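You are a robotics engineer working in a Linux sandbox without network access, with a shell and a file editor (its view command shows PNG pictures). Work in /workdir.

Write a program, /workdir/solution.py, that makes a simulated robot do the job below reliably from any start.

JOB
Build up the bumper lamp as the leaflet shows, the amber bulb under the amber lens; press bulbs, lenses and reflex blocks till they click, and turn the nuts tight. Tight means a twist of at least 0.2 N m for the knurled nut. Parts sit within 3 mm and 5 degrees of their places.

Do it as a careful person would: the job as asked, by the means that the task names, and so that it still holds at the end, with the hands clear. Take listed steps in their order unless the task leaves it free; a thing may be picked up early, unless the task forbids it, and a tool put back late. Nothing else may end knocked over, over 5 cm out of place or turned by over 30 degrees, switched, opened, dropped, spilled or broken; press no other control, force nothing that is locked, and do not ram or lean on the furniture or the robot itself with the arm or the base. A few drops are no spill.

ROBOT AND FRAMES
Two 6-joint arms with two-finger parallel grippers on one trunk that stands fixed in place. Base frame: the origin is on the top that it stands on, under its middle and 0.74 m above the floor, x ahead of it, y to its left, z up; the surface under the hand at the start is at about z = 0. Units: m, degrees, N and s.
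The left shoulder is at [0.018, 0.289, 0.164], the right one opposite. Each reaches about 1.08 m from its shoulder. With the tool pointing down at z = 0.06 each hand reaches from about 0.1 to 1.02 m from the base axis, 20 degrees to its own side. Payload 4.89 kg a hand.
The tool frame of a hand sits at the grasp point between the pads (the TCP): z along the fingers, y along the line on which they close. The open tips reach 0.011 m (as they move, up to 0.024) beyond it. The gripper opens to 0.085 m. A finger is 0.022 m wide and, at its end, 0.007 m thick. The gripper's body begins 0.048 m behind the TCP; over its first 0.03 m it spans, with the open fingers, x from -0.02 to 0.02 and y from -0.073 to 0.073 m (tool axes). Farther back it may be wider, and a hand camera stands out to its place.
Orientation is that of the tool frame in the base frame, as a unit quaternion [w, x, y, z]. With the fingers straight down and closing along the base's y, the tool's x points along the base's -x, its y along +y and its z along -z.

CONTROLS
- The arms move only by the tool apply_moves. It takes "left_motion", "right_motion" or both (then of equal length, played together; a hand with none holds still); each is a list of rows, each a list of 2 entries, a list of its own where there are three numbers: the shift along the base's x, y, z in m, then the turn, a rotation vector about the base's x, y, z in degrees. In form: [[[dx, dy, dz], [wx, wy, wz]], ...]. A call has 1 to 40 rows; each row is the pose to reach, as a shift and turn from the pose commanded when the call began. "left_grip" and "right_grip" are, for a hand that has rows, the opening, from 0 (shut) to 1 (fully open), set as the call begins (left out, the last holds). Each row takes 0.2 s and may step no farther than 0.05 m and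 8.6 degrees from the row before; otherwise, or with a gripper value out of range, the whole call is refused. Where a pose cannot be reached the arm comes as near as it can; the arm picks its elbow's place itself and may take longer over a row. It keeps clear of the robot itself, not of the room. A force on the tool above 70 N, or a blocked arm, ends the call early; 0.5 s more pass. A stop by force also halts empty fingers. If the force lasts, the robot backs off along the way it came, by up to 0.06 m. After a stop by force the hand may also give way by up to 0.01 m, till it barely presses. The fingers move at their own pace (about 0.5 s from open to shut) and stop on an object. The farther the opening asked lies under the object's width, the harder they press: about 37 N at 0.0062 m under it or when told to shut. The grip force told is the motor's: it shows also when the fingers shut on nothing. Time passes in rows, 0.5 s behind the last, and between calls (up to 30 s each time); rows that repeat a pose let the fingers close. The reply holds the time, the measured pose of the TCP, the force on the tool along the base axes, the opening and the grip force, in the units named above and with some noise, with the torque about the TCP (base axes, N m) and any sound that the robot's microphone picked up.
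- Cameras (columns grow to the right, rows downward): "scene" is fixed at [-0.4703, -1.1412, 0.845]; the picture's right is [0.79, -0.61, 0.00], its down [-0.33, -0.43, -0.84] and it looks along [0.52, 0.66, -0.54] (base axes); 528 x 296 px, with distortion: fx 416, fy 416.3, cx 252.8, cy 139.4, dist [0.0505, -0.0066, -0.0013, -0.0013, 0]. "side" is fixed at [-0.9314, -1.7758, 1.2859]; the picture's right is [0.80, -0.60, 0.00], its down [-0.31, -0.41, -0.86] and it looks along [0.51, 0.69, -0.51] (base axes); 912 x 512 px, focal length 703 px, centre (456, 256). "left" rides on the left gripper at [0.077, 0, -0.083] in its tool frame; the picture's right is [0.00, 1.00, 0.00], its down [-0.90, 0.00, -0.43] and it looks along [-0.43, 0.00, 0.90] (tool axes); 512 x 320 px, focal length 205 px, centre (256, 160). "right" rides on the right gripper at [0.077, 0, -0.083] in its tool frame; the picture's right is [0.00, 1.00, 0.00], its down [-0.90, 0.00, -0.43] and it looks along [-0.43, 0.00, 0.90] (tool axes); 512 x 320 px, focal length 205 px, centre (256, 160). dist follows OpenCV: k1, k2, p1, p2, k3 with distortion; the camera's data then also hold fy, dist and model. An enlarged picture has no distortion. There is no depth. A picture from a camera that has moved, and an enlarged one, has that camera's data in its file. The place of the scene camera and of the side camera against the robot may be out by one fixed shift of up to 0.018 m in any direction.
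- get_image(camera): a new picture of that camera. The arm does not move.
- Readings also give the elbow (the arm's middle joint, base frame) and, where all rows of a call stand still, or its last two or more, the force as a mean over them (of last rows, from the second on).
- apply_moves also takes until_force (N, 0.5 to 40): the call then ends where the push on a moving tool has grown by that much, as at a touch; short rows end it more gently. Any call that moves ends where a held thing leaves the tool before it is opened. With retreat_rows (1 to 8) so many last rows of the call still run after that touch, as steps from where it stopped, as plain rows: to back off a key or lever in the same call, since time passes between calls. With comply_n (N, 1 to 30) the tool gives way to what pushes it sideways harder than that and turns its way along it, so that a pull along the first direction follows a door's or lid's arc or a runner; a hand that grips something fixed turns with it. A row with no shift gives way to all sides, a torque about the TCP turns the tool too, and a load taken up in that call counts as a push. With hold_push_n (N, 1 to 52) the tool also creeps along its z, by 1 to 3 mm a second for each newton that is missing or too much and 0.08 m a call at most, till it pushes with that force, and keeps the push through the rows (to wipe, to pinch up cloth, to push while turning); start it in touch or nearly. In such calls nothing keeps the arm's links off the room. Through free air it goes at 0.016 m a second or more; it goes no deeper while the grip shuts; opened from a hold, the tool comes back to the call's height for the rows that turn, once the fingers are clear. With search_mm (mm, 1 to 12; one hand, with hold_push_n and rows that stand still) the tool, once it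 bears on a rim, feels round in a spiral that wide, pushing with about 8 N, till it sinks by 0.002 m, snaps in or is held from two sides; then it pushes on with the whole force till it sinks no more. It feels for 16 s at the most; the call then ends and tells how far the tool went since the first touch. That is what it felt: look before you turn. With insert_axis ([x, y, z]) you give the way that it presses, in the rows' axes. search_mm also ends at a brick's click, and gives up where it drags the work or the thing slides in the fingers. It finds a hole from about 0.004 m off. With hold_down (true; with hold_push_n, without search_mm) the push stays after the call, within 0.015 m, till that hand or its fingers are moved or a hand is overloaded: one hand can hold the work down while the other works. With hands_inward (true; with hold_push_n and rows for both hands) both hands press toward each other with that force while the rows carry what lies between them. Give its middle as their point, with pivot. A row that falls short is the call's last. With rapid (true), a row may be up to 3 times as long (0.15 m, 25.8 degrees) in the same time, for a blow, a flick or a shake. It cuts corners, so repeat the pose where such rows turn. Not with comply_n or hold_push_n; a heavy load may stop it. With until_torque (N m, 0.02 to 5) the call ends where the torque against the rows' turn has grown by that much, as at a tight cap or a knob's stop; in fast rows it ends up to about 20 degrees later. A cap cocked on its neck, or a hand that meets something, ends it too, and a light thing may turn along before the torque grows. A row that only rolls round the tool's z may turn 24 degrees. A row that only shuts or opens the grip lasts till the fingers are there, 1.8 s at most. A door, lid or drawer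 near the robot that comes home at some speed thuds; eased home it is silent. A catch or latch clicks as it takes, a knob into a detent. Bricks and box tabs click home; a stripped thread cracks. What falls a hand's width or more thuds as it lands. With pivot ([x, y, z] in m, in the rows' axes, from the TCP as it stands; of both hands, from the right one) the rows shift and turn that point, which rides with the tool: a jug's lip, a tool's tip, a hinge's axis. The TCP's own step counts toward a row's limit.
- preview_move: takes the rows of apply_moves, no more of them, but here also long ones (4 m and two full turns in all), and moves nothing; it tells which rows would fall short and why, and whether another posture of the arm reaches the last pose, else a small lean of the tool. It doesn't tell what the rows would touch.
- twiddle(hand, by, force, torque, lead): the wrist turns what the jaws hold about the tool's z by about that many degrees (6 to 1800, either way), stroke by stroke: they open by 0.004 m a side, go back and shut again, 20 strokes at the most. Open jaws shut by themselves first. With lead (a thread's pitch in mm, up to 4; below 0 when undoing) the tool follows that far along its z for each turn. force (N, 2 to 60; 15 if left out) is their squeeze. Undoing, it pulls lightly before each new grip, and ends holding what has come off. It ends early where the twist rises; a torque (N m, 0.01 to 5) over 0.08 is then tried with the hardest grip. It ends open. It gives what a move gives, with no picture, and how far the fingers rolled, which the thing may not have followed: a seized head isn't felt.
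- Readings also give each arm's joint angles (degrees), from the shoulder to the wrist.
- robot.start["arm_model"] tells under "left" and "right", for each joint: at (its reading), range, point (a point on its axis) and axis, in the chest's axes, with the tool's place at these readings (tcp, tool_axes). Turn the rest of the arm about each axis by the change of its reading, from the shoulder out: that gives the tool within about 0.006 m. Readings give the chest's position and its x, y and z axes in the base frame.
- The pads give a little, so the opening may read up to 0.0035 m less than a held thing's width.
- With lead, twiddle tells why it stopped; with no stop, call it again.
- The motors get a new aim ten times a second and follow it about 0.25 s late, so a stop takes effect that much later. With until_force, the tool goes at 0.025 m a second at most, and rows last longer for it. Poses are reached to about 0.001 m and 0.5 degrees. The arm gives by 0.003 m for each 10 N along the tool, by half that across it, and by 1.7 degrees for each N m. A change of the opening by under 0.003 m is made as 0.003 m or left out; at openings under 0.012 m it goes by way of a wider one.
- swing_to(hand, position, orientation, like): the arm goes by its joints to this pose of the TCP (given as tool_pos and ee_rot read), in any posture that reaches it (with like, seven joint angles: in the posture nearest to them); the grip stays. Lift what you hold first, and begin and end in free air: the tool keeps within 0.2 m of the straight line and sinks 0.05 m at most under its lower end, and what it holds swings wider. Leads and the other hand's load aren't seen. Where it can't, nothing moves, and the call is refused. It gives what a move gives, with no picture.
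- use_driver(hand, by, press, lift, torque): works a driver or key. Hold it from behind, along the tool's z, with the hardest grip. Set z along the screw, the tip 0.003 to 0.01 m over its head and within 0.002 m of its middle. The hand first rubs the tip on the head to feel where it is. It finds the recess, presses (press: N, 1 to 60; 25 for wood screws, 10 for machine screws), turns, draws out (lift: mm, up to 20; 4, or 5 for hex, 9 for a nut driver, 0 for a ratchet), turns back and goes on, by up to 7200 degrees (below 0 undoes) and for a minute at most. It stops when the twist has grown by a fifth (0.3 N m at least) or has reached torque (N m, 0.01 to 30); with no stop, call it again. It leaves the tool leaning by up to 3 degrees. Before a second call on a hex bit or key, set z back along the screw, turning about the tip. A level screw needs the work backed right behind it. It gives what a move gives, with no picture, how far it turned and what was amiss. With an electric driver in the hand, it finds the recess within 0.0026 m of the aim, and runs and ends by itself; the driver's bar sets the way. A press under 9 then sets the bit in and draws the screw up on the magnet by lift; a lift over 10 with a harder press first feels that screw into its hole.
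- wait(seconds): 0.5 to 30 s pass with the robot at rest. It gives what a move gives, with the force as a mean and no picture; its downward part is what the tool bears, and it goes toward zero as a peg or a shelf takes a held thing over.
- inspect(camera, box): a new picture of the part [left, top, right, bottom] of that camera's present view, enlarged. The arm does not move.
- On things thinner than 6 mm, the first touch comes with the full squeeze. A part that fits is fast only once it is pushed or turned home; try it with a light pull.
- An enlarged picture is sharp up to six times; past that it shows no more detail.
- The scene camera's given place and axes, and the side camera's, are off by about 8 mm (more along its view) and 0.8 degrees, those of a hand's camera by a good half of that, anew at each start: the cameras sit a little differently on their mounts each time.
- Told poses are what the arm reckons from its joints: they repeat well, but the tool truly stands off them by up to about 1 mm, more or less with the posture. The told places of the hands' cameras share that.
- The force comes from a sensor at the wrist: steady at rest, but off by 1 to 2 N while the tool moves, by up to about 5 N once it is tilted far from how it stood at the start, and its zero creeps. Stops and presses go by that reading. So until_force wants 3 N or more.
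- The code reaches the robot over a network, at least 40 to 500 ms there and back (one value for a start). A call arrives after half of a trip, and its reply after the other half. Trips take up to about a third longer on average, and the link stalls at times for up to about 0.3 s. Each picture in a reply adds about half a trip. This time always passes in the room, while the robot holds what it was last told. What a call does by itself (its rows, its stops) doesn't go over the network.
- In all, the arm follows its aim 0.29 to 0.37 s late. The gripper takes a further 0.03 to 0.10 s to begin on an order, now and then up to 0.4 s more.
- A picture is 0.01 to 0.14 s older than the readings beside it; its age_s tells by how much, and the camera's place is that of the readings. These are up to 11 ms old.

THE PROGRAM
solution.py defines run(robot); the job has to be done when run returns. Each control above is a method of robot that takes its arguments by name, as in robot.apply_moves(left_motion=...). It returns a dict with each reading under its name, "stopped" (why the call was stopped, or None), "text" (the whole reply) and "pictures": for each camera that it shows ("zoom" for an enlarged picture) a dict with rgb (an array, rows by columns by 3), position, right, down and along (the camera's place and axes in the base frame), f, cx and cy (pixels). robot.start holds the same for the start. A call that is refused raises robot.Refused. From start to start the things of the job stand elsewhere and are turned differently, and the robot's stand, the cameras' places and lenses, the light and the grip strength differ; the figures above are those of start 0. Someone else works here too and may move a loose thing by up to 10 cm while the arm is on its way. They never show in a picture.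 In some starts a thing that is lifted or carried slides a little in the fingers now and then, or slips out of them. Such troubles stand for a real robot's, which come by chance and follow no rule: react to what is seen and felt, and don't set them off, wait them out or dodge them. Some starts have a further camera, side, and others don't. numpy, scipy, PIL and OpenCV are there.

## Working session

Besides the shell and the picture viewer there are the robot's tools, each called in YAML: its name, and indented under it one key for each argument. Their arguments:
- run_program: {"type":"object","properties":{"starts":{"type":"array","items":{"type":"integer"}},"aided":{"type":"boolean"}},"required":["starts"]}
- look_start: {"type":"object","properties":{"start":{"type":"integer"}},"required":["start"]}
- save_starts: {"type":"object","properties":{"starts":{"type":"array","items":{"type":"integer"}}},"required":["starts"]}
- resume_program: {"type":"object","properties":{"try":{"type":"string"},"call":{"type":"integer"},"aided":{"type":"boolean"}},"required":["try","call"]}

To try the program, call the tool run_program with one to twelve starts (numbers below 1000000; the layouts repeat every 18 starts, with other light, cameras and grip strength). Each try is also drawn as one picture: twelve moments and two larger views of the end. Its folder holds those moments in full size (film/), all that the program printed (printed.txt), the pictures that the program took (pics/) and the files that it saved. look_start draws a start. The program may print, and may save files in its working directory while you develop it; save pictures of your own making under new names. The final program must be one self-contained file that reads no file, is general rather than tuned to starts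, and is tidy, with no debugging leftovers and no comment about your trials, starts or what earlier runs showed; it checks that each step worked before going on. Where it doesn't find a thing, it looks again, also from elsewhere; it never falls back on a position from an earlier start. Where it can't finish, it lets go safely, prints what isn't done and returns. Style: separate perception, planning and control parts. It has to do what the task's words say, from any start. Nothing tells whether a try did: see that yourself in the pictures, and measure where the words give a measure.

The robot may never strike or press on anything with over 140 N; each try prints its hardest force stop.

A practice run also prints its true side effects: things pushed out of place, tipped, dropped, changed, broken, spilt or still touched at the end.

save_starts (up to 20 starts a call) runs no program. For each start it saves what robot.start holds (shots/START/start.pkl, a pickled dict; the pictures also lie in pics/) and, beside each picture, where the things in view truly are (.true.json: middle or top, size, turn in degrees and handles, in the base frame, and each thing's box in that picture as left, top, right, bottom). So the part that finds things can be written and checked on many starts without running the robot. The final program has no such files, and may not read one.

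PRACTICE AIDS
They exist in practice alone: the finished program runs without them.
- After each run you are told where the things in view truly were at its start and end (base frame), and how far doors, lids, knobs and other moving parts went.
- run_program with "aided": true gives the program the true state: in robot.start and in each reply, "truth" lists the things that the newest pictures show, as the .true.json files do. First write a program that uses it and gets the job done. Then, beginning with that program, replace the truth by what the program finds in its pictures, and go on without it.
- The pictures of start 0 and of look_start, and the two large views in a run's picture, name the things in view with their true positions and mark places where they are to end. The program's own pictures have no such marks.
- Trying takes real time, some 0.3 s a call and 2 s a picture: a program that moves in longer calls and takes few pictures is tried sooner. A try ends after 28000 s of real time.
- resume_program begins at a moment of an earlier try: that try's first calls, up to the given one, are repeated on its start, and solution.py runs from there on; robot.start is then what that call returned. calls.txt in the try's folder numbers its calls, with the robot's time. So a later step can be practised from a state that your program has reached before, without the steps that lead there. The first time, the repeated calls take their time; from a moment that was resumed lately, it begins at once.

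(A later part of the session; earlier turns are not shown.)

```bash
cd /workdir && cat src/30_find.py
```

```text
# ======================================================================================
# Perception: finding things
# ======================================================================================

MAP_CELL = 0.004
MAP_POINTS = np.stack(np.meshgrid(np.arange(-0.12, 0.8, MAP_CELL), np.arange(-1.1, 1.1, MAP_CELL), 0.0,
                                  indexing="ij"), axis=-1)[:, :, 0]
ON_BENCH = [0.004, 0.004, 0.001, 0.3, 0.3, 5]


def best_fit(fits):
    return max(fits, key=lambda fit: fit.merit)


class Survey:
    """Wide pictures of the bench, from which large things are found and small ones are spotted."""

    def __init__(self, pictures, bench):
        self.pictures, self.on_bench = pictures, box_distance(MAP_POINTS, bench) < 0
        self.open = [picture.open_pixels() for picture in pictures]
        self.bench = [picture.open_pixels(bench) for picture in pictures]
        self.colours = [picture.colours(mask) for picture, mask in zip(pictures, self.bench)]

    def share_map(self, marked, usable, points):
        """For each cell of the map: the share of the pictures that have its point marked."""
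        votes, weights = np.zeros((2,) + MAP_POINTS.shape[:2], np.float32)
        for picture, marks, free in zip(self.pictures, marked, usable):
            pixels = picture.project(points)
            weight = (picture.eye[2] / np.linalg.norm(points - picture.eye, axis=-1)) ** 4
            votes += weight * look_up((marks & free).astype(np.float32), pixels)
            weights += weight * look_up(free.astype(np.float32), pixels)
        return votes / (weights + 0.01)

    def colour_map(self, colour, height, masks, known, margin):
        usable = [mask & ~picture.covered(known, margin) for picture, mask in zip(self.pictures, masks)]
        return self.share_map([colours[colour] for colours in self.colours], usable, MAP_POINTS + height * Z)

    def likely_poses(self, kind, known, count=3):
        """Where the kind's footprint best matches its colour on the map."""
        rest = kind.rests[0]
        votes = self.colour_map(kind.colour, (rest[2, 3] + kind.half[2]) / 2, self.open, known, 0.002) * self.on_bench
        reach = int(np.hypot(*kind.half[:2]) / MAP_CELL) + 6
        matches = []
        for yaw in kind.yaws:
            inside = np.zeros((2 * reach + 1,) * 2, np.uint8)
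            for at, half in Thing(kind, turn(Z, yaw)).boxes():
                outline = carry(at, corners(half))[:, 1::-1] / MAP_CELL + reach
                cv2.fillConvexPoly(inside, cv2.convexHull(outline.round().astype(np.int32)), 1)
            around = cv2.dilate(inside, np.ones((9, 9), np.uint8)) - inside
            match = cv2.filter2D(votes, -1, inside / inside.sum() - 0.7 * around / around.sum(),
                                 borderType=cv2.BORDER_CONSTANT)
            cell = np.unravel_index(np.argmax(match), match.shape)
            matches.append((match[cell], shift(MAP_POINTS[cell]) @ turn(Z, yaw) @ rest))
        return [at for match, at in sorted(matches, key=lambda m: -m[0])[:count] if match > 0.15]

    def find(self, kind, known, freedom=ON_BENCH):
        """The best fit of a large thing, or None."""
        masks = [mask & ~picture.covered(known) for picture, mask in zip(self.pictures, self.open)]
        if kind is LEAFLET:
            poses = [shift(0.55, y, 0) @ turn(Z, yaw) for y in (-0.27, 0, 0.27) for yaw in range(-120, -59, 4)]
            starts = self._scan(kind, poses, level_grid(0.19, 0.012), masks, 3)
        else:
            starts = [self._scan(kind, [at], level_grid(0.02 + kind.half[2] / 3, 0.004), masks, 1)[0]
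                      for at in self.likely_poses(kind, known)]
        fits = [fit_edges(kind.shape, at, self.showing(at), freedom, 8 * MM, known, looseness=3 * MM) for at in starts]
        return best_fit(fits) if fits else None

    def showing(self, at):
        """The pictures that are nearest to a pose."""
        return sorted(self.pictures, key=lambda p: angle_between(at[:3, 3] - p.eye, p.pose[:3, 2] - Z))[:4]

    def _scan(self, kind, poses, shifts, masks, keep):
        chosen = self.showing(poses[len(poses) // 2])
        return scan_edges(kind.shape, poses, shifts, chosen, [masks[self.pictures.index(p)] for p in chosen], keep)

    def spots(self, known):
        """Places on the open bench where something small and not yet known lies, the clearest first."""
        return peaks_of(self.colour_map("odd", 0.012, self.bench, known, 0.004), MAP_POINTS + 0.012 * Z)

    def new_spots(self, kind, known, earlier, then):
        """Like spots, but also on and between the known things. It needs earlier pictures from the same
        places, and the things as they lay then."""
        def moved(things, others):
            return [thing for thing in things if all(np.linalg.norm(thing.at - o.at) > 0.004 for o in others)]

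        alike = [thing for thing in known if thing.kind.colour == kind.colour]
        marked, usable = [], []
        for picture, before, colours, mask in zip(self.pictures, earlier, self.colours, self.open):
            unexplained = ~picture.covered(moved(known, then), 0.003)
            unexplained &= colours["odd"] | ~picture.covered(moved(then, known), 0.012)
            coloured = colours[kind.colour] & ~picture.covered(alike, 0.002) & (kind is not REFLECTOR)
            marked.append(picture.changes(before) & (unexplained | coloured))
            usable.append(mask & before.open_pixels())
        points = on_top(MAP_POINTS, known) + 0.012 * Z
        return peaks_of(self.share_map(marked, usable, points) * self.on_bench, points)


def peaks_of(votes, points):
    votes = cv2.GaussianBlur(ndimage.grey_opening(votes, 3), (0, 0), 2)
    peaks = (votes == ndimage.maximum_filter(votes, 9)) & (votes > 0.12)
    return list(points[peaks][np.argsort(-votes[peaks])])


def on_top(points, things):
    """The points let down on to the bench, or on to the low things that lie there."""
    heights = np.zeros(points.shape[:-1])
    for box in (box for thing in things if thing.kind is not LEAFLET for box in thing.boxes()):
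        over = box_distance(points * [1, 1, 0] + box[0][2, 3] * Z, box) < 0
        heights = np.maximum(heights, over * (box[0][2, 3] + np.abs(box[0][2, :3]) @ box[1]))
    return points * [1, 1, 0] + heights[..., None] * Z


def camera_fix(pictures, housing):
    """How a camera truly sits on its mount, and the housing's pose, from pictures of the housing."""
    def expected(picture, guess):
        return picture.pose @ inverse(picture.told @ from_step(guess[:6])) @ nudge(housing, guess[6:])

    def misses(guess):
        seen = [np.linalg.solve(np.linalg.cholesky(fit.spread + posture), step_between(expected(p, guess), fit.pose))
                for p, fit in zip(pictures, fits) if fit.score > 0.35]
        return np.concatenate(seen + [guess / prior])

    posture = np.diag(np.square([0.25 * MM] * 3 + [0.06] * 3))
    prior = np.array([0.006] * 3 + [1] * 3 + [0.02, 0.02, 0.002, 0.2, 0.2, 3])
    poses = [housing @ turn(Z, yaw) for yaw in (-1.5, 0, 1.5)]
    starts = [scan_edges(HOUSING.shape, poses, level_grid(0.02, 0.0015), [p], [p.open_pixels()], count=200)[0]
              for p in pictures]
    guess = np.zeros(12)
    for reach in (3 * MM, 1 * MM):
        fits = [fit_edges(HOUSING.shape, at, [p], [0.005] * 3 + [1] * 3, reach) for at, p in zip(starts, pictures)]
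        guess = least_squares(misses, guess, x_scale=prior, loss="soft_l1").x
        starts = [expected(picture, guess) for picture in pictures]
    agreeing = [fit.score > 0.35 and gap_between(fit.pose, at)[0] < 1.5 * MM for fit, at in zip(fits, starts)]
    return from_step(guess[:6]), nudge(housing, guess[6:]), sum(agreeing)


def strip_colours(pictures, housing):
    """The colours of the three strips that mark the bays, in the bays' order."""
    shades = []
    for x in BAYS:
        points = carry(housing, (rectangle(15, 2, STRIP_PLACE[1], (x, STRIP_PLACE[0]))) * MM)
        seen = [look_up(p.smooth, p.project(points))[p.shows(points, [Thing(HOUSING, shift(-MM * Z) @ housing)])]
                for p in pictures]
        shades.append(np.median(np.concatenate(seen), axis=0))
    red, green, blue = np.transpose(shades)
    white = np.argmax(blue / red)
    amber = np.argmax(np.where(np.arange(3) == white, 0, green / red))
    return ["white" if k == white else "amber" if k == amber else "red" for k in range(3)]


def colour_share(thing, picture, mask, others=()):
    """How much of the thing's inner part the picture shows in a mask's colour."""
    points = carry(thing.pose, np.random.default_rng(0).uniform(-0.65, 0.65, (150, 3)) * thing.kind.half)
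    points = points[picture.shows(points, others)]
    return float(np.mean(look_up(mask.astype(np.float32), picture.project(points)))) if len(points) else 0.0


def upper_side(at):
    """Which way is up across a round part's axis, in the part's frame."""
    across = at[2, :3] * [1, 1, 0]
    return unit(across) if np.linalg.norm(across) > 0.2 else X


def laid_flat(kind, at):
    """A pose with its lean taken out, as if the part lay alone on the bench at the origin."""
    up = at[2, :3]
    if kind in BULBS or (kind is NUT and abs(up[2]) < 0.7):
        side, height = upper_side(at), kind.half[0]
    else:
        side = np.eye(3)[np.argmax(np.abs(up))] * np.sign(up)
        height = np.abs(side) @ kind.half
    level = Rotation.align_vectors([Z], [at[:3, :3] @ side])[0].as_matrix()
    return pose(level @ at[:3, :3], height * Z)


def lies_flat(thing):
    rest = laid_flat(thing.kind, thing.pose)
    return gap_between(thing.pose, rest)[1] < (8 if thing.kind in BULBS else 5) and abs(thing.at[2] - rest[2, 3]) < 0.003


def clearances(thing, others):
    """How far a thing is above the bench, and how far from the nearest other thing."""
    skin = thing.skin()
    return skin[:, 2].min(), min([box_distance(skin, box).min() for o in others for box in o.boxes()], default=1)


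def rolled_right(at, pictures, others):
    """A bulb's pose, rolled about its axis till its wedge base fits best."""
    freedom = [0.0003, 0.0003, 0.0003, 0.5, 0.5, 8]
    return best_fit([fit_edges(WEDGE, at @ turn(Z, roll), pictures, freedom, 1.5 * MM, others, at[:3, :3])
                     for roll in range(0, 180, 15)]).pose


def flat_fit(kind, start, pictures, others):
    """Fits a part that lies flat on the bench. A bulb may have tipped a little, which takes two pictures to tell."""
    def fitted(at):
        rest = laid_flat(kind, at)
        place = pictures[-1].on_level(pictures[-1].project(at[:3, 3]), rest[2, 3]) * [1, 1, 0]
        frame = np.c_[unit(np.cross(rest[:3, 2], Z)), rest[:3, 2], Z] if kind in BULBS else np.eye(3)
        turns = [5 if len(pictures) > 1 else 0.3, 8, 8] if kind in BULBS else [0.3, 0.3, 8]
        return fit_edges(kind.shape, shift(place) @ rest, pictures, [0.004, 0.004, 0.0005] + turns, 3 * MM, others, frame)

    fit = fitted(start)
    if kind is REFLECTOR and abs(fit.pose[2, 2]) > 0.7:
        down, up = sorted([fit, fitted(fit.pose @ turn(X, 180))], key=lambda fit: fit.pose[2, 2])
        return down if down.score > up.score + 0.12 else up  # the few edges of its back also fit its front
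    return fitted(rolled_right(fit.pose, pictures, others)) if kind in BULBS else fit


def settled_fit(kind, start, pictures, others):
    """Fits a part at rest. It is taken to lie flat, unless it has something to lean on and clearly does so."""
    def free_fit(at):
        return fit_edges(kind.shape, at, pictures, [0.0015, 0.0015, 0.0015, 8, 8, 5], 3 * MM, others)

    if kind is BEZEL:
        return fit_edges(kind.shape, start, pictures, [0.002, 0.002, 0.001, 0.5, 1, 3], 3 * MM, others, start[:3, :3])
    flat = flat_fit(kind, start, pictures, others)
    was_flat = lies_flat(Thing(kind, start))
    if was_flat and (flat.merit > 0.9 or clearances(Thing(kind, flat.pose), others)[1] > 0.003):
        return flat
    free = free_fit(flat.pose if was_flat else start)
    if kind in BULBS:
        free = free_fit(rolled_right(free.pose, pictures, others))
    if clearances(Thing(kind, free.pose), others)[0] < -0.002 or lies_flat(Thing(kind, free.pose)):
        return best_fit([flat, flat_fit(kind, free.pose, pictures, others)])
    return free if free.merit > flat.merit + (0.08 if was_flat else -0.03) else flat


@dataclass
class Find:
    """A part that was seen, how well it bears out its model, and how much of its outline was in view."""
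    thing: Thing
    likeness: float
    seen: float


def judged(kind, fit, pictures, masks, known):
    thing = Thing(kind, fit.pose)
    share = np.mean([colour_share(thing, picture, mask, known) for picture, mask in zip(pictures, masks)])
    return Find(thing, fit.merit * min(1, share / 0.4), fit.seen)


def recognise(picture, spot, kinds, known, bench):
    """The part that an enlarged picture most likely shows on the bench near a spot, or None."""
    free = picture.open_pixels() & ~picture.covered(known)
    colours = picture.colours(free & picture.open_pixels(bench))
    scale, finds = picture.scale(spot), []
    near = np.linalg.norm(picture.pixels() - picture.project(spot), axis=-1) < 0.045 * scale
    for kind in kinds:
        mask = colours[kind.colour] & free
        least = np.prod(np.sort(kind.half)[:2]) * scale ** 2
        if np.sum(mask & near) < least:
            continue
        dense = cv2.GaussianBlur(cv2.resize(mask.astype(np.float32), None, fx=0.25, fy=0.25), (0, 0),
                                 0.25 * np.mean(kind.half) * scale) * near[::4, ::4]
        pixel = 4 * np.array(np.unravel_index(np.argmax(dense), dense.shape)[::-1]) + 1.5
        poses = [shift(picture.on_level(pixel, rest[2, 3]) * [1, 1, 0]) @ turn(Z, yaw) @ rest
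                 for rest in kind.rests for yaw in kind.yaws]
        keep_best = 2 if kind in BULBS else 4
        starts = scan_edges(kind.shape, poses, level_grid(0.014, 0.002), [picture], [free], keep_best, 70)
        fit = best_fit([settled_fit(kind, at, [picture], known) for at in starts])
        finds.append(judged(kind, fit, [picture], [mask], known))
    return max(finds, key=lambda find: find.likeness, default=None)


def attitudes(kind, step=15):
    """Rotations that cover the ways in which a part can be turned, but for those that look alike."""
    rolls = [0] if kind is NUT else range(0, 180, 45 if kind in BULBS else step)
    for tilt in range(0, 181 if kind in BULBS or kind is REFLECTOR else 91, step):
        for heading in np.linspace(0, 360, max(1, round(360 / step * np.sin(np.radians(tilt)))), endpoint=False):
            yield from (turn(Z, heading) @ turn(Y, tilt) @ turn(Z, roll) for roll in rolls)


def recognise_fallen(pictures, spot, kind, known, bench):
    """Finds a part that may lie in any way near a spot, in pictures from several sides. None if none fits."""
    masks = [picture.open_pixels() for picture in pictures]
    shape, alike = kind.shape, [thing for thing in known if thing.kind is kind]
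    poses = [shift(spot) @ attitude for attitude in attitudes(kind)]
    starts = scan_edges(shape, poses, ball_grid(0.024, 0.004), pictures, masks, 40, 40)
    fits = [fit_edges(shape, at, pictures, [0.005] * 3 + [12] * 3, 5 * MM, known) for at in starts]
    fits = sorted(fits, key=lambda fit: -fit.merit)[:6]
    flips = [np.eye(4), turn(Y, 180)]
    if kind in BULBS:
        flips = [shift(0.007 * Z) @ flip @ shift(-0.007 * Z) @ turn(Z, roll) for flip in flips for roll in (0, 60, 120)]
    fits = [fit_edges(shape, fit.pose @ flip, pictures, [0.003] * 3 + [10] * 3, 2.5 * MM, known)
            for fit in fits for flip in flips]
    colour = "pale" if kind.colour == "white" else kind.colour
    shades = [picture.colours(picture.open_pixels(bench) & ~picture.covered(known))[colour] | (kind is REFLECTOR)
              for picture in pictures]
    finds = []
    for fit in fits:
        thing = Thing(kind, fit.pose)
        above, beside = clearances(thing, known)
        if above > -0.002 and min(above, beside) < 0.003 and all(np.linalg.norm(thing.at - o.at) > 0.01 for o in alike):
            fit = flat_fit(kind, fit.pose, pictures, known) if lies_flat(thing) else fit
            finds.append(judged(kind, fit, pictures, shades, known))
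    return max(finds, key=lambda find: find.likeness, default=None)


def fallen_bezel(pictures, last, known):
    """Fits the bezel round the pose in which it was last had. It may lie askew on the things there."""
    heights = on_top(MAP_POINTS, known)[..., 2].astype(np.float32)
    frame = rectangle(0.166, 0.026, -BEZEL.half[2])
    underside = np.linspace(frame, np.roll(frame, 1, axis=0), 16, endpoint=False).reshape(-1, 3)
    heading, grid = np.degrees(np.arctan2(last[1, 0], last[0, 0])), level_grid(0.11, 0.007)
    poses = [shift(*last[:2, 3], 0) @ turn(Z, heading + yaw) @ turn(Y, pitch) @ turn(X, roll)
             for yaw in range(-42, 43, 3) for pitch in range(-24, 25, 3) for roll in (0, -20, 20, -45, 45)]
    shifts = []
    for at in poses:
        points = carry(at, underside)[:, None] + grid
        below = look_up(heights, (points - MAP_POINTS[0, 0])[..., 1::-1] / MAP_CELL)
        shifts.append(grid + (below - points[..., 2]).max(axis=0)[:, None] * Z)
    masks = [picture.open_pixels() for picture in pictures]
    starts = scan_edges(BEZEL.shape, poses, np.array(shifts), pictures, masks, 30, 50)
    return best_fit([fit_edges(BEZEL.shape, at, pictures, [0.006] * 3 + [12, 3, 3], 8 * MM, known, at[:3, :3], MM)
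                     for at in starts])


def held_fit(kind, expected, picture):
    """Fits a part between the pads. It may have slid or turned there, but the farther, the clearer the proof asked."""
    shape, axes, mask, roll = kind.shape.in_any_light(), picture.tool[:3, :3], picture.open_pixels(level=None), 0.0
    if kind in BULBS and abs(axes[:, 1] @ expected[:3, 2]) < 0.5:
        across = unit(np.cross(axes[:, 1], expected[:3, 2]))
        axes, roll = np.c_[across, axes[:, 1], np.cross(across, axes[:, 1])], 4.0
    level = kind is BEZEL  # it is always carried level, and so slides only downwards

    def rated_fits(reach, angles, give, turning, doubt):
        grid = level_grid(reach, 0.0015)[:, [0, 2, 1]]
        shifts = (grid[grid[:, 0] == 0] if level else grid) @ axes.T
        poses = [nudge(expected, np.r_[0, 0, 0, angle * axes[:, 1]]) for angle in angles]
        starts = scan_edges(shape, poses, shifts[shifts @ picture.tool[:3, 2] > -0.006], [picture], [mask], keep=2)
        freedom = [0.0007 if level else 0.003, 0.0007, 0.003, give, turning, give + roll]
        fits = [fit_edges(shape, at, [picture], freedom, 2 * MM, frame=axes) for at in [expected] + starts]
        return [(fit.score - np.dot(gap_between(expected, fit.pose), [10, 0.004]) - doubt, fit) for fit in fits]

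    rated = (rated_fits(0.009, [0], 0.3, 0.1, 0) + rated_fits(0.027, [0], 0.3, 0.1, 0)
             + rated_fits(0.018, range(-28, 29, 4), 1, 5, 0.1))
    return max(rated, key=lambda pair: pair[0])[1]


def face_points(thing, end, stride=0.0002):
    """A grid on the middle of a part's top (end 1) or bottom (end -1); its rows run the longer way."""
    half = thing.kind.half
    x, y = np.meshgrid(*(np.arange(-0.65 * h, 0.65 * h, stride) for h in half[:2]))
    grid = np.stack([x, y, np.full_like(x, end * half[2])], axis=-1)
    return carry(thing.pose, grid if half[0] > half[1] else grid.transpose(1, 0, 2))


def ripple(picture, thing, end):
    """How strongly a face shows the ribs of a lens's top or the prisms of a reflex block's top."""
    stride = 0.0002
    shade = np.log(look_up(picture.smooth, picture.project(face_points(thing, end, stride))).mean(axis=2) + 5)
    profile = shade.mean(axis=0)
    profile = (profile - ndimage.gaussian_filter1d(profile, 12)) * np.hanning(len(profile))

    def strengths(*rates):
        turns = np.outer(rates, np.arange(len(profile))) * stride / thing.kind.pattern
        return np.abs(np.exp(2j * np.pi * turns) @ profile) * 4 / len(profile)

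    return float(strengths(0.97, 1, 1.03).max() - 1.3 * strengths(0.7, 1.3, 1.5).mean())
```

```bash
cd /workdir && cat src/65_rig.py src/70_scout.py
```

```text
class Rig:
    """Both arms and the ways to move and look with them. One arm works while the other waits aside."""

    def __init__(self, robot, world):
        self.robot, self.world, self.readings = robot, world, dict(robot.start, sounds="")
        self.arms = [Arm(robot, hand, self.readings) for hand in HANDS]
        self.working = None

    def other(self, arm):
        return self.arms[1 - self.arms.index(arm)]

    def arm_of(self, picture):
        return self.arms[HANDS.index(picture.hand)]

    def clicks(self):
        """How many parts have been heard to snap in, less those heard to pop out."""
        return self.readings["sounds"].count("snap") - self.readings["sounds"].count("pop")

    def as_seen_by(self, arm, at):
        """A pose at the housing, allowing for how that arm stands off its readings there."""
        return arm.housing @ inverse(self.world.housing.pose) @ at

    def space(self, arm, without=(), planned=True):
        """The arm's free space: with the other arm where it is, or where it is planned to wait."""
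        other = self.other(arm)
        joints = other.chain.joints(other.waiting_pose)[0] if planned else other.joints
        return Space(arm.chain, other.chain, joints, self.world.boxes(without), arm.barred)

    def drive(self, arm, target, grip=None, load=np.zeros((0, 4)), without=(), onward=()):
        """Takes the tool to a pose by a free way. Near the robot itself, that and the onward poses are previewed."""
        balls = np.r_[hand_balls(arm.opening), hand_balls(arm.opening if grip is None else grip), load]
        space, goal = self.space(arm, without, False), arm.chain.joints(target)[0]
        way = None if np.isnan(goal[0]) else space.route(arm.joints, goal, balls, arm.trail)
        poses = way and arm.along(way)
        close = space.room([target, *onward], balls)[1].min() < 0.007
        if way is None or (close and not arm.in_reach(poses + list(onward))):
            arm.barred.append(arm.chain.joints([target, *onward][-1 if way else 0])[0])
            raise NoWay(f"no free way for the {arm.hand} arm")
        arm.follow(poses, grip)
        arm.trail += way

    def stand_aside(self, arm):
        try:
            if gap_between(arm.tool, arm.waiting_pose)[0] > 0.01:
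                self.drive(arm, arm.waiting_pose)
        except NoWay:
            raise Trouble(f"the {arm.hand} arm is hemmed in") from None

    def travel(self, arm, target, **options):
        self.stand_aside(self.other(arm))
        self.working = arm
        self.drive(arm, target, **options)

    def rods(self, arm, joints, other_joints):
        other = self.other(arm)
        groups = [[part[0] if part.ndim == 3 else part for part in a.chain.rods(q)]
                  for a, q in ((arm, joints), (other, other_joints))]
        return [np.concatenate(part) for part in zip(*groups, hand_rods(other.chain.tool(other_joints)[0]), MAST_RODS)]

    def view(self, arm, tool):
        """What the arm's camera would see from a tool pose."""
        other = self.other(arm)
        rods = self.rods(arm, arm.chain.joints(tool)[0], other.chain.joints(other.waiting_pose)[0])
        return View(tool @ CAMERA_MOUNT @ arm.camera_fix, arm.focal, tool, FULL_OPENING, rods)

    def viewpoints(self, arm, points, distance, directions, without=()):
        """Those poses for (yaw, pitch) directions that the arm can take and that show the points."""
        tools = [viewpoint(np.mean(points, axis=0), distance, *direction) for direction in directions]
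        things, robot = self.space(arm).room(tools, hand_balls(FULL_OPENING))
        for tool, fine in zip(tools, (things > 0.015) & (robot > 0.005)):
            if fine and self.view(arm, tool).shows(points, self.world.others(*without)).mean() > 0.85:
                yield tool

    def picture(self, arm, around=None):
        """A picture from the arm's camera; enlarged to the points, if any are given."""
        if around is None:
            data = self.robot.get_image(camera=arm.hand)["pictures"][arm.hand]
        else:
            view = View(arm.tool @ CAMERA_MOUNT @ arm.camera_fix, arm.focal, arm.tool, arm.opening, None)
            pixels = view.project(around).clip(0, WIDE_SIZE)
            low, high = pixels.min(axis=0), pixels.max(axis=0)
            size = WIDE_SIZE * np.clip(np.max((high - low) / WIDE_SIZE), 1 / 6, 0.99)
            low = np.clip((low + high - size) / 2, 0, WIDE_SIZE - size)
            box = np.r_[low, low + size].round().astype(int).tolist()
            data = self.robot.inspect(camera=arm.hand, box=box)["pictures"]["zoom"]
        rods = self.rods(arm, arm.joints, self.other(arm).joints)
        return Picture(data, arm.camera_fix, arm.hand, arm.tool, arm.opening, rods)


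SURVEY_POSES = (((0.36, 0.14, 0.34, 0, 30), (0.42, 0.16, 0.34, 0, -3), (0.42, 0.56, 0.34, 0, -3),
                 (0.36, 0.62, 0.34, 0, 30), (0.22, 0.82, 0.33, 70, 22)),
                ((0.3, -0.05, 0.34, -30, 28), (0.36, 0.36, 0.34, -20, 15), (0.36, 0.76, 0.33, -30, 20),
                 (0.08, 0.8, 0.3, 80, 25)))
HOUSING_VIEWS = ((0, 0), (0, 32), (55, 22), (-55, 22), (90, 35), (-90, 35), (0, -20), (30, 30), (-30, 30),
                 (120, 25), (-120, 25))
ALL_ROUND = [(yaw, pitch) for pitch in (22, 8, 35) for yaw in (0, 35, -35, 70, -70, 110, -110, 150, -150)]
PLAIN_FACE, PATTERNED_FACE = 0.0025, 0.012


def views_unlike(sights):
    """The directions to look from, those first that differ from the earlier lines of sight."""
    def likeness(direction):
        other = turn(Z, direction[0])[:3, :3] @ turn(Y, -direction[1])[:3, :3] @ -Z
        return -min([30] + [angle_between(other, sight) for sight in sights])

    return sorted(ALL_ROUND, key=likeness)


class Scout:
    """Looks about with the hands' cameras and keeps the world up to date."""

    def __init__(self, rig):
        self.rig, self.world = rig, rig.world

    def wide_pictures(self, stations):
        """Wide pictures from those of the (arm, tool pose) stations that can be reached."""
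        pictures = []
        for arm, tool in sorted(stations, key=lambda s: -gap_between(s[0].tool, s[0].waiting_pose)[0]):
            try:
                self.rig.travel(arm, tool, grip=FULL_OPENING)
            except Trouble:
                continue
            pictures.append(self.rig.picture(arm))
        return pictures

    def survey_pictures(self, poses):
        return self.wide_pictures([(arm, arm.mirrored(*values)) for arm in self.rig.arms for values in poses])

    def explore(self):
        """Finds the housing and the leaflet, calibrates the cameras, then finds all the rest."""
        world, pictures = self.world, []
        for poses in SURVEY_POSES:
            pictures += self.survey_pictures(poses)
            survey = Survey(pictures, world.bench())
            fits = [survey.find(kind, []) for kind in (HOUSING, LEAFLET)]
            if all(fit and fit.score > 0.4 for fit in fits):
                break
        else:
            raise Trouble("the housing or the leaflet was not found")
        world.housing = Thing(HOUSING, fits[0].pose)
        world.things = [world.housing, Thing(LEAFLET, fits[1].pose)]
        world.unexplored = world.unexplored[1:] + [(world.housing.pose @ shift(0, -0.4, 0), np.array([1.2, 0.08, 0.11]))]
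        for arm in self.rig.arms[::-1]:
            self.calibrate(arm)
        for picture in pictures:
            picture.pose = picture.told @ self.rig.arm_of(picture).camera_fix
        survey = Survey(pictures, world.bench())
        world.things = [world.housing]
        for kind in (LEAFLET, BEZEL) + PROPS:
            self.add_large(survey, kind)
        self.identify(survey)
        world.unexplored = []
        world.first_pictures, world.first_things = pictures, [Thing(thing.kind, thing.pose) for thing in world.things]

    def add_large(self, survey, kind):
        fit = survey.find(kind, self.world.things, [0.004, 0.004, 0.004, 2, 6, 5] if kind is BEZEL else ON_BENCH)
        note(kind.name, fit and (round(fit.score, 2), to_step(fit.pose)))
        if fit and fit.score > 0.3:
            self.world.things.append(Thing(kind, fit.pose))

    def calibrate(self, arm):
        housing, pictures = self.world.housing, []
        points = carry(housing.pose, rectangle(0.11, 0.045, 0.03))
        for tool in self.rig.viewpoints(arm, points, 0.24, HOUSING_VIEWS, [housing]):
            self.rig.travel(arm, tool)
            pictures.append(self.rig.picture(arm, carry(housing.pose, corners([0.125, 0.055, 0.015], 0.02 * Z))))
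            if len(pictures) >= 6:
                fix, at, agreeing = camera_fix(pictures, housing.pose)
                note("calibration", arm.hand, to_step(fix), to_step(at), agreeing)
                keep("calibration", pictures)
                if agreeing >= 5:
                    arm.camera_fix, arm.housing, housing.pose = fix, at, at
                    for picture in pictures:
                        picture.pose = picture.told @ fix
                    self.world.bay_colours = strip_colours(pictures, at)
                    note(self.world.bay_colours)
                    return
        raise Trouble(f"the {arm.hand} camera could not be calibrated")

    def go_and_see(self, points, distance, directions=ALL_ROUND, without=(), arms=None):
        """Takes a camera to where it shows the points. Returns its arm, or None if neither can."""
        middle = np.mean(points, axis=0)
        for arm in arms or sorted(self.rig.arms, key=lambda arm: np.linalg.norm(arm.tool[:2, 3] - middle[:2])):
            for tool in itertools.islice(self.rig.viewpoints(arm, points, distance, directions, without), 3):
                try:
                    self.rig.travel(arm, tool, grip=FULL_OPENING)
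                    return arm
                except Trouble:
                    continue
        return None

    def identify(self, survey, centre=None):
        """Looks closely at the survey's spots, or at those round a centre, until no part is missing."""
        world, visited = self.world, []
        if BEZEL in world.missing():
            self.add_large(survey, BEZEL)
        while set(world.missing()) - {BEZEL}:
            spots = [spot for spot in survey.spots(world.things)
                     if not world.in_stock(spot) and all(np.linalg.norm(spot - other) > 0.015 for other in visited)
                     and (centre is None or np.linalg.norm(spot - centre) < 0.16)][:len(world.missing()) + 4]
            if not spots:
                return
            visited.append(next((spot for spot in spots if self.sees_well(spot)), spots[0]))
            self.examine(visited[-1])

    def sees_well(self, spot):
        arm = self.rig.working
        view = self.rig.view(arm, arm.tool)
        return (angle_between(view.eye - spot, Z) < 42 and arm.opening > FULL_OPENING - 0.005
                and view.shows(spot + ring(0.04, 0.01, 8), self.world.things).mean() > 0.9)

    def examine(self, spot, sought=None):
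        """Notes the part that lies at a spot. Where one look leaves doubt, or a kind is sought, it looks again."""
        world, pictures, kind = self.world, [], sought
        for distance, enough in ((0.32, 0.65), (0.25, 0.55), (0.25, 0.55)):
            directions = views_unlike([spot - picture.eye for picture in pictures])
            in_view = not pictures and self.sees_well(spot)
            if not in_view and not self.go_and_see(spot + ring(0.012, 0.008, 8), distance, directions):
                break
            pictures.append(self.rig.picture(self.rig.working, spot + corners([0.048, 0.048, 0.015])))
            find = recognise(pictures[-1], spot, world.small_kinds(), world.things, world.bench())
            note("spot", spot, find and (find.thing.kind.name, find.likeness, find.seen, find.thing.pose))
            keep("spot", pictures[-1:], spot=spot, sought=sought and sought.name, known=[(t.kind.name, t.pose) for t in world.things])
            if find and find.likeness > enough and find.seen > 0.75:
                return world.add(find.thing)
            if find and find.likeness > (0.5 if sought else 0.33):
                spot, kind = find.thing.at, sought or find.thing.kind
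            if kind is None:
                return
        find = len(pictures) > 1 and recognise_fallen(pictures, spot, kind, world.things, world.bench())
        note("fallen", find and (find.thing.kind.name, find.likeness, find.seen, find.thing.pose))
        if find and find.likeness > 0.5:
            world.add(find.thing)

    def find_again(self, thing):
        """Looks for a part that is not where it was thought to be: near there first, then everywhere."""
        world, kind = self.world, thing.kind
        world.things.remove(thing)
        centre = on_top(thing.at, world.things) + 0.012 * Z
        if kind is BEZEL:
            self.find_bezel(thing.pose, centre)
        elif self.go_and_see(centre + ring(0.03, 0.02, 8), 0.36):
            self.identify(Survey([self.rig.picture(self.rig.working)], world.bench()), centre)
        self.search(kind, centre)

    def find_bezel(self, last, centre):
        pictures = []
        for _ in range(3):
            directions = views_unlike([centre - picture.eye for picture in pictures])
            if self.go_and_see(centre + ring(0.06, 0.04, 8), 0.36, directions):
                pictures.append(self.rig.picture(self.rig.working))
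        fit = pictures and fallen_bezel(pictures, last, self.world.things)
        keep("bezel", pictures, last=last, known=[(t.kind.name, t.pose) for t in self.world.things])
        note("fallen bezel", fit and (fit.score, fit.seen, fit.pose))
        if fit and fit.merit > 0.4:
            self.world.add(Thing(BEZEL, fit.pose))

    def search(self, kind, centre):
        if kind in self.world.missing() and kind is not BEZEL:
            self.search_changes(kind, centre)
        if kind in self.world.missing():
            self.search_bench(kind)

    def search_changes(self, kind, centre):
        """Takes the first wide pictures anew, those nearest to a place first, and looks where they have changed."""
        world, pictures, visited = self.world, [], []
        order = sorted(world.first_pictures, key=lambda p: angle_between(centre - p.eye, p.pose[:3, 2] - Z)
                       + 40 * (1 - p.shows(centre + ring(0.05, 0, 12)).mean()))
        for group in (order[:3], order[3:]):
            pictures += self.wide_pictures([(self.rig.arm_of(picture), picture.tool) for picture in group])
            earlier = [min(order, key=lambda old: np.dot(gap_between(old.pose, p.pose), [1, 0.01])) for p in pictures]
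            spots = Survey(pictures, world.bench()).new_spots(kind, world.things, earlier, world.first_things)
            note("changes", spots)
            keep("change", pictures + earlier, kind=kind.name, centre=centre, known=[(t.kind.name, t.pose) for t in world.things], then=[(t.kind.name, t.pose) for t in world.first_things])
            for spot in spots[:3] + [centre]:
                if not world.in_stock(spot) and all(np.linalg.norm(spot - other) > 0.012 for other in visited):
                    visited.append(spot)
                    self.examine(spot, kind)
                if kind not in world.missing():
                    return

    def search_bench(self, kind):
        pictures = []
        for poses in SURVEY_POSES:
            pictures += self.survey_pictures(poses)
            self.identify(Survey(pictures, self.world.bench()))
            if kind not in self.world.missing():
                return

    def find_top(self, thing):
        """Tells a part's top from its bottom by the pattern on it, and turns its pose to match."""
        ripples = {}
        for end in (1, -1):
            facing = end * thing.pose[:3, 2]
            if facing[2] < -0.5 or ripples.get(1, 0) > PATTERNED_FACE:
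                continue
            yaw = np.degrees(np.arctan2(-facing[1], -facing[0]))
            sideways = [(yaw + side, pitch) for side in (0, 25, -25, 45, -45) for pitch in (45, 35)]
            face = face_points(thing, end, 0.008).reshape(-1, 3)
            if self.go_and_see(face, 0.2, ALL_ROUND if facing[2] > 0.5 else sideways, [thing]):
                picture = self.rig.picture(self.rig.working, thing.corners(0.012))
                self.refit(thing, picture)
                ripples[end] = ripple(picture, thing, end)
                note("ripple", thing.kind.name, end, ripples[end])
                keep("end", [picture], kind=thing.kind.name, at=thing.pose, e=end)
        if ripples.get(-1, PLAIN_FACE) > ripples.get(1, PLAIN_FACE):
            thing.pose = thing.pose @ turn(Y, 180)
        thing.top_known = bool(ripples)

    def side_pictures(self, thing, arm):
        """A picture of a lying bulb from its side, if the arm can get one."""
        heading = np.degrees(np.arctan2(thing.pose[1, 2], thing.pose[0, 2]))
        directions = [(heading + side + off, pitch) for pitch in (48, 35) for off in (0, 25, -25) for side in (90, -90)]
        found = self.go_and_see(thing.skin()[::20], 0.18, directions, [thing], [arm])
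        return [self.rig.picture(arm, thing.corners(0.012))] if found else []

    def refit(self, thing, picture, earlier=()):
        """Takes the pose of a loose part from a new picture, and from earlier ones where they agree with it."""
        kind, others = thing.kind, self.world.others(thing)
        fit = settled_fit(kind, thing.pose, [picture], others)
        if fit.merit < 0.65:
            poses = [nudge(thing.pose, np.r_[0, 0, 0, yaw * Z]) for yaw in range(-15, 16, 5)]
            starts = scan_edges(kind.shape, poses, level_grid(0.01, 0.0015), [picture], [picture.open_pixels()], 2)
            fit = best_fit([fit] + [settled_fit(kind, at, [picture], others) for at in starts])
        keep("refit", [picture], kind=thing.kind.name, at=fit.pose, start=thing.pose, known=[(t.kind.name, t.pose) for t in others])
        note("refit", thing.kind.name, fit.score, fit.seen, step_between(thing.pose, fit.pose))
        if fit.merit < 0.42:
            raise Lost(thing, "is not where it was")
        if earlier:
            joint = settled_fit(kind, fit.pose, [*earlier, picture], others)
            keep("side", earlier, kind=thing.kind.name, at=joint.pose, start=fit.pose, known=[(t.kind.name, t.pose) for t in others])
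            note("joint", joint.score, joint.seen, step_between(fit.pose, joint.pose))
            fit = joint if joint.merit > fit.merit - 0.2 else fit
        thing.pose = fit.pose

    def check_seat(self, thing):
        """Makes sure by a picture that a part which was left in its seat stands there."""
        arm = self.rig.working
        home = self.rig.as_seen_by(arm, thing.pose)
        picture = self.rig.picture(arm, thing.corners(0.012))
        others = [other for other in self.world.others(thing) if other.fitted or other.kind is HOUSING]
        fit = fit_edges(thing.kind.shape.in_any_light(), home, [picture], [0.0015, 0.0015, 0.002, 3, 3, 3], 3 * MM, others)
        keep("seated", [picture], kind=thing.kind.name, at=fit.pose, start=home, known=[(t.kind.name, t.pose) for t in others])
        note("seated", fit.score, fit.seen, step_between(home, fit.pose))
        far, angle = gap_between(home, fit.pose)
        if fit.score < 0.4 or far > 0.007 or angle > 8:
            raise Lost(thing, "does not stand in its seat")
```

```bash
cd /workdir && cat src/80_work.py src/90_job.py
```

```text
FIRM_SQUEEZE = 0.0065
NUT_TORQUE, THREAD_PITCH = 0.32, 1.0


class Worker:
    """Takes parts, carries them and makes them fast."""

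    def __init__(self, rig, scout):
        self.rig, self.world, self.scout, self.planner = rig, rig.world, scout, Planner(rig)
        self.held = None  # the arm, the thing and the grasp
        self.clicks_before = 0

    def bring(self, seat, by_bench=False):
        """Brings a part of the seat's kind into the seat, by way of the bench where it has to be taken anew."""
        for _ in range(25):
            thing, leg = self.choose(seat, by_bench)
            note("leg", thing.kind.name, leg and (leg.arm.hand, leg.final, leg.cost, leg.grasp.play, leg.grasp.tool, leg.place))
            try:
                if leg is None and self.held:
                    self.put_away()
                elif leg is None:
                    raise Lost(thing, "lies where no grasp was found for it")
                elif (self.held or self.take(thing, leg)) and self.deliver(leg, seat):
                    return thing
            except NoWay as trouble:
                note(trouble)
                continue
            by_bench = by_bench and bool(self.held)
        raise Trouble(f"the {seat.kind.name} did not get to its seat")

    def choose(self, seat, by_bench):
        """The part that is easiest to bring, and the carry to begin with."""
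        if self.held:
            arm, thing, grasp = self.held
            return thing, self.planner.best_leg(thing, seat, (arm, grasp), by_bench or thing.in_doubt)
        options = []
        for thing in sorted(self.world.loose(seat.kind), key=lambda t: np.linalg.norm(t.at - self.world.housing.at)):
            if thing.in_doubt:
                self.scout.find_top(thing)
            leg = self.planner.best_leg(thing, seat, by_bench=thing.in_doubt)
            if (leg and leg.final) or box_distance(thing.at, self.world.over_housing()) < 0:
                return thing, leg
            options.append((thing, leg))
        return min(options, key=lambda option: option[1].cost if option[1] else np.inf)

    def take(self, thing, leg):
        """Looks at the part from just above it and grips it. False if it lies otherwise than planned for."""
        arm, planned = leg.arm, thing.pose @ leg.grasp.tool
        from_side = self.scout.side_pictures(thing, arm) if leg.final and thing.kind in BULBS else []
        self.rig.travel(arm, withdrawn(planned, HOVER), grip=leg.grasp.opening, onward=[planned])
        self.scout.refit(thing, self.rig.picture(arm, thing.corners(0.01)), from_side)
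        grasps = tight_grasps(thing) if leg.grasp.play == TIGHT_PLAY else grasps_for(thing)
        grasp = min(grasps, key=lambda g: np.dot(gap_between(thing.pose @ g.tool, planned), [1, 0.001]))
        target = thing.pose @ grasp.tool
        far, angle = gap_between(target, planned)
        if far > 0.7 * grasp.play or angle > 6:
            return False
        arm.go(arm.aim_for(withdrawn(target, 0.035)))
        touched = arm.feel(target, 6, 0.005)
        note("down", touched, step_between(target, arm.tool))
        if touched and arm.tool[2, 3] > target[2, 3] + 0.003:
            arm.barred.append(arm.joints)
            arm.go(withdrawn(arm.aim, HOVER))
            raise Lost(thing, "could not be reached: the fingers met something")
        arm.set_grip(max(0.0, grasp.width - FIRM_SQUEEZE))
        note("shut", arm.opening, grasp.width)
        if not arm.grips(grasp.width):
            arm.set_grip(grasp.opening)
            arm.go(withdrawn(arm.aim, HOVER))
            raise Lost(thing, "was not gripped as planned")
        self.held = arm, thing, dataclasses.replace(grasp, cost=0.0)
        arm.rise(HOVER)
        return True

    def check_hold(self):
        """Keeps track of the held part, and tells if it is no longer between the pads."""
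        arm, thing, grasp = self.held
        thing.pose = arm.tool @ inverse(grasp.tool)
        if not arm.grips(grasp.width):
            self.held = None
            arm.set_grip(grasp.opening)
            arm.rise(HOVER)
            raise Lost(thing, "slipped out of the fingers")

    def deliver(self, leg, seat):
        """Carries the held part to the leg's place and leaves it there. True once it is in its seat."""
        arm, thing, grasp = self.held
        place, height = leg.place, HOVER
        if leg.final:
            place = self.rig.as_seen_by(arm, place)
            height = seat.poses(arm.housing)[0][2, 3] + FITTINGS[thing.kind].hover * MM - place[2, 3]
        above = raised(place @ grasp.tool, height + SAG * leg.final)
        self.rig.travel(arm, above, load=load_balls(thing.kind, grasp), without=[thing])
        if leg.final:
            return self.insert(place, height)
        self.look_in_hand()
        self.set_down(place)
        return False

    def look_in_hand(self):
        """Measures how the part sits between the pads. Tells whether it looks at all as it should."""
        self.check_hold()
        arm, thing, grasp = self.held
        picture = self.rig.picture(arm, thing.corners(0.01))
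        fit = held_fit(thing.kind, thing.pose, picture)
        keep("held", [picture], kind=thing.kind.name, at=fit.pose, start=thing.pose, housing=arm.housing)
        note("in hand", fit.score, fit.seen, inverse(arm.tool) @ fit.pose @ grasp.tool)
        if fit.score > 0.5:
            thing.pose, grasp.tool = fit.pose, inverse(fit.pose) @ arm.tool
        return fit.score > 0.28

    def set_down(self, place):
        arm, thing, grasp = self.held
        target = place @ grasp.tool
        arm.go(arm.aim_for(raised(target, 0.04)))
        touched = arm.feel(raised(target, 0.008), 4, 0.005) or arm.feel(raised(target, -0.004), 4, 0.002)
        note("set down", touched, step_between(target, arm.tool))
        self.check_hold()
        if arm.tool[2, 3] > target[2, 3] + 0.006:
            self.world.unexplored.append((place, np.full(3, 0.03)))
            arm.rise(HOVER)
            raise Trouble("something lies where the part was to be set down")
        self.let_go(place, grasp.opening)

    def let_go(self, place, opening):
        arm, thing, _ = self.held
        self.held, thing.pose = None, place
        arm.set_grip(opening)
        arm.rise(HOVER)

    def put_away(self):
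        """Leaves the held part on a free spot of the bench, or else on what is right under it."""
        arm, thing, grasp = self.held
        try:
            self.deliver(self.planner.leg_to_bench(arm, thing, grasp), None)
        except NoWay:
            arm.feel(raised(arm.tool, -thing.at[2]), 4, 0.003)
            self.let_go(arm.tool @ inverse(grasp.tool), grasp.opening)

    def insert(self, place, hover):
        """Lowers the held part into its seat; where it catches, looks again and then feels for the way in."""
        arm, thing, grasp = self.held
        self.clicks_before = self.rig.clicks()
        for attempt in range(4):
            if not self.look_in_hand():
                break
            if not self.planner.fits_there(arm, thing, place, grasp):
                return False
            target = place @ grasp.tool
            is_in = self.lower(target, hover, feeling=attempt > 0)
            self.check_hold()
            if is_in:
                if thing.kind is not NUT:
                    self.let_go(thing.pose, min(grasp.opening, grasp.width + 0.008))
                return True
            arm.back_off(target[2, 3] + hover - arm.tool[2, 3])
        thing.top_known = False
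        raise Stuck(f"the {thing.kind.name} would not go into its seat")

    def lower(self, target, hover, feeling):
        """One try at bringing the tool straight down to its target with the held part. Tells whether it got there."""
        arm, fitting = self.held[0], FITTINGS[self.held[1].kind]
        entry = hover - (fitting.hover - fitting.entry) * MM

        def short():
            return (arm.tool[2, 3] - target[2, 3]) / MM

        arm.go(arm.aim_for(raised(target, hover)))
        if hover - entry > 0.02 and arm.feel(raised(target, entry), fitting.push, 0.005):
            note("caught", step_between(target, arm.tool))
            return False
        arm.go(arm.aim_for(raised(target, entry)))
        for force in (fitting.push, 1.7 * fitting.push):
            arm.feel(raised(target, -0.002), force, 0.001)
            note("pushed", step_between(target, arm.tool), arm.force)
            if short() < 0.7 * fitting.slack:
                return True
        if feeling and short() > fitting.slack:
            arm.play([arm.aim] * 2, hold_push_n=fitting.push + 2, search_mm=3, insert_axis=[0, 0, -1])
            note("searched", step_between(target, arm.tool))
        return short() < fitting.slack

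    def fasten(self, thing, seat):
        """Makes a part that was brought to its seat fast there, and makes sure of it."""
        thing.pose = min(seat.poses(self.world.housing.pose), key=lambda home: gap_between(home, thing.pose)[1])
        if thing.kind is NUT:
            self.screw_down()
        elif not FITTINGS[thing.kind].clicks:
            self.scout.check_seat(thing)
        elif not self.press(thing, self.clicks_before + 1):
            raise Lost(thing, "did not click")
        thing.fitted = True

    def screw_down(self):
        """Turns the held nut down its stud till it is tight."""
        (arm, thing, grasp), self.held = self.held, None
        rolled, tight = 0.0, False
        while not tight and rolled < 4000:
            reply = arm.twiddle(by=900, force=15, torque=NUT_TORQUE, lead=THREAD_PITCH)
            note("twiddle", reply["stopped"], reply["fingers rolled"], arm.tool)
            rolled += max(300.0, abs(reply["fingers rolled"]))
            tight = "torque asked for" in str(reply["stopped"])
        down = (arm.tool @ inverse(grasp.tool))[2, 3] < thing.at[2] + 0.0045
        if tight and not down:
            arm.twiddle(by=-min(1800, rolled + 500), force=30, lead=-THREAD_PITCH)
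            arm.set_grip(grasp.opening)
        arm.rise(HOVER)
        if not (tight and down):
            raise Lost(thing, "did not run down its stud till tight")

    def press(self, thing, clicks):
        """Presses on a part's top with the shut fingertips, harder and harder, till there are that many clicks."""
        arm, tool = self.reach_top(thing)
        self.scout.check_seat(thing)
        arm.go(arm.aim_for(raised(tool, 0.014)))
        arm.feel(raised(tool, -0.004), 4, 0.0015)
        note("touch", step_between(tool, arm.tool))
        if -0.003 < arm.tool[2, 3] - tool[2, 3] < 0.0045:
            for force in (25, 40):
                if self.rig.clicks() < clicks:
                    arm.feel(raised(tool, -0.02), force, 0.001)
                    note("press", force, step_between(tool, arm.tool), self.rig.clicks() - clicks)
            if self.rig.clicks() < clicks:
                arm.play([arm.aim] * 15, hold_push_n=52)
                note("press", 52, step_between(tool, arm.tool), self.rig.clicks() - clicks)
        arm.back_off(HOVER)
        return self.rig.clicks() >= clicks

    def reach_top(self, thing):
        """Takes shut fingers to above a part in its seat. Returns the arm and the pose at which they touch it."""
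        for arm, tool in self.planner.top_touches(thing):
            tool = self.rig.as_seen_by(arm, tool)
            try:
                self.rig.travel(arm, raised(tool, 0.04), grip=0.0)
                return arm, tool
            except NoWay:
                continue
        raise NoWay(f"the {thing.kind.name} cannot be reached from above")

    def press_loosened(self):
        """If a part has been heard to pop out, presses the fitted ones again until it is back in."""
        pressed = [thing for thing in self.world.things if thing.fitted and FITTINGS[thing.kind].clicks]
        for thing in sorted(pressed, key=lambda thing: np.linalg.norm(thing.at - self.rig.working.tool[:3, 3])):
            if self.rig.clicks() < len(pressed) and self.planner.top_touches(thing):
                self.press(thing, len(pressed))
        if self.rig.clicks() < len(pressed):
            raise Trouble("a part has popped out and could not be pressed in again")


# ======================================================================================
# The job
# ======================================================================================

def seats_in_order(bay_colours):
    """The leaflet's steps: reflectors, bulbs, lenses, reflex blocks, bezel, nuts."""
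    bays = list(zip(BAYS, bay_colours))
    return ([Seat(REFLECTOR, x) for x in BAYS]
            + [Seat(AMBER_BULB if colour == "amber" else CLEAR_BULB, x) for x, colour in bays]
            + [Seat(LENSES[colour], x) for x, colour in bays]
            + [Seat(BLOCK, x) for x in END_BAYS] + [Seat(BEZEL, 0)] + [Seat(NUT, x) for x in STUDS])


class Job:
    def __init__(self, rig):
        self.rig, self.world, self.scout = rig, rig.world, Scout(rig)
        self.worker = Worker(rig, self.scout)

    def begin(self):
        for arm in self.rig.arms:
            arm.rise(max(0.0, 0.35 - arm.tool[2, 3]))
        self.scout.explore()

    def fill(self, seat):
        """Fits a part into the seat, mending what goes wrong on the way."""
        trouble = None
        for arm in self.rig.arms:
            arm.barred.clear()
        for _ in range(12):
            try:
                if self.worker.held:
                    self.worker.check_hold()
                if isinstance(trouble, Lost):
                    self.scout.find_again(trouble.thing)
                if not self.world.loose(seat.kind):
                    self.scout.search(seat.kind, seat.poses(self.world.housing.pose)[0][:3, 3])
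                if not self.world.loose(seat.kind):
                    break
                return self.worker.fasten(self.worker.bring(seat, isinstance(trouble, Stuck)), seat)
            except Trouble as latest:
                print(f"While fitting the {seat.kind.name}: {latest}.")
                note("TROUBLE", latest)
                trouble = latest
        found = self.world.loose(seat.kind)
        raise Trouble(f"the {seat.kind.name} could not be {'fitted' if found else 'found'}")

    def finish(self):
        """Empties the hands and takes them away from the work."""
        steps = [self.worker.put_away] if self.worker.held else []
        arms = sorted(self.rig.arms, key=lambda arm: arm is not self.rig.working)
        for step in steps + [functools.partial(self.rig.stand_aside, arm) for arm in arms]:
            try:
                step()
            except Trouble as trouble:
                print(f"While clearing the hands: {trouble}.")


def run(robot):
    job, seats = Job(Rig(robot, World())), None
    try:
        job.begin()
        seats = seats_in_order(job.world.bay_colours)
        while seats:
            job.fill(seats[0])
            seats.pop(0)
            job.worker.press_loosened()
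        print("The lamp is built up.")
    except (Trouble, robot.Refused) as trouble:
        left = "everything" if seats is None else ", ".join(seat.kind.name for seat in seats)
        print(f"Stopped: {trouble}. Not fitted: {left or 'nothing'}.")
    job.finish()
```

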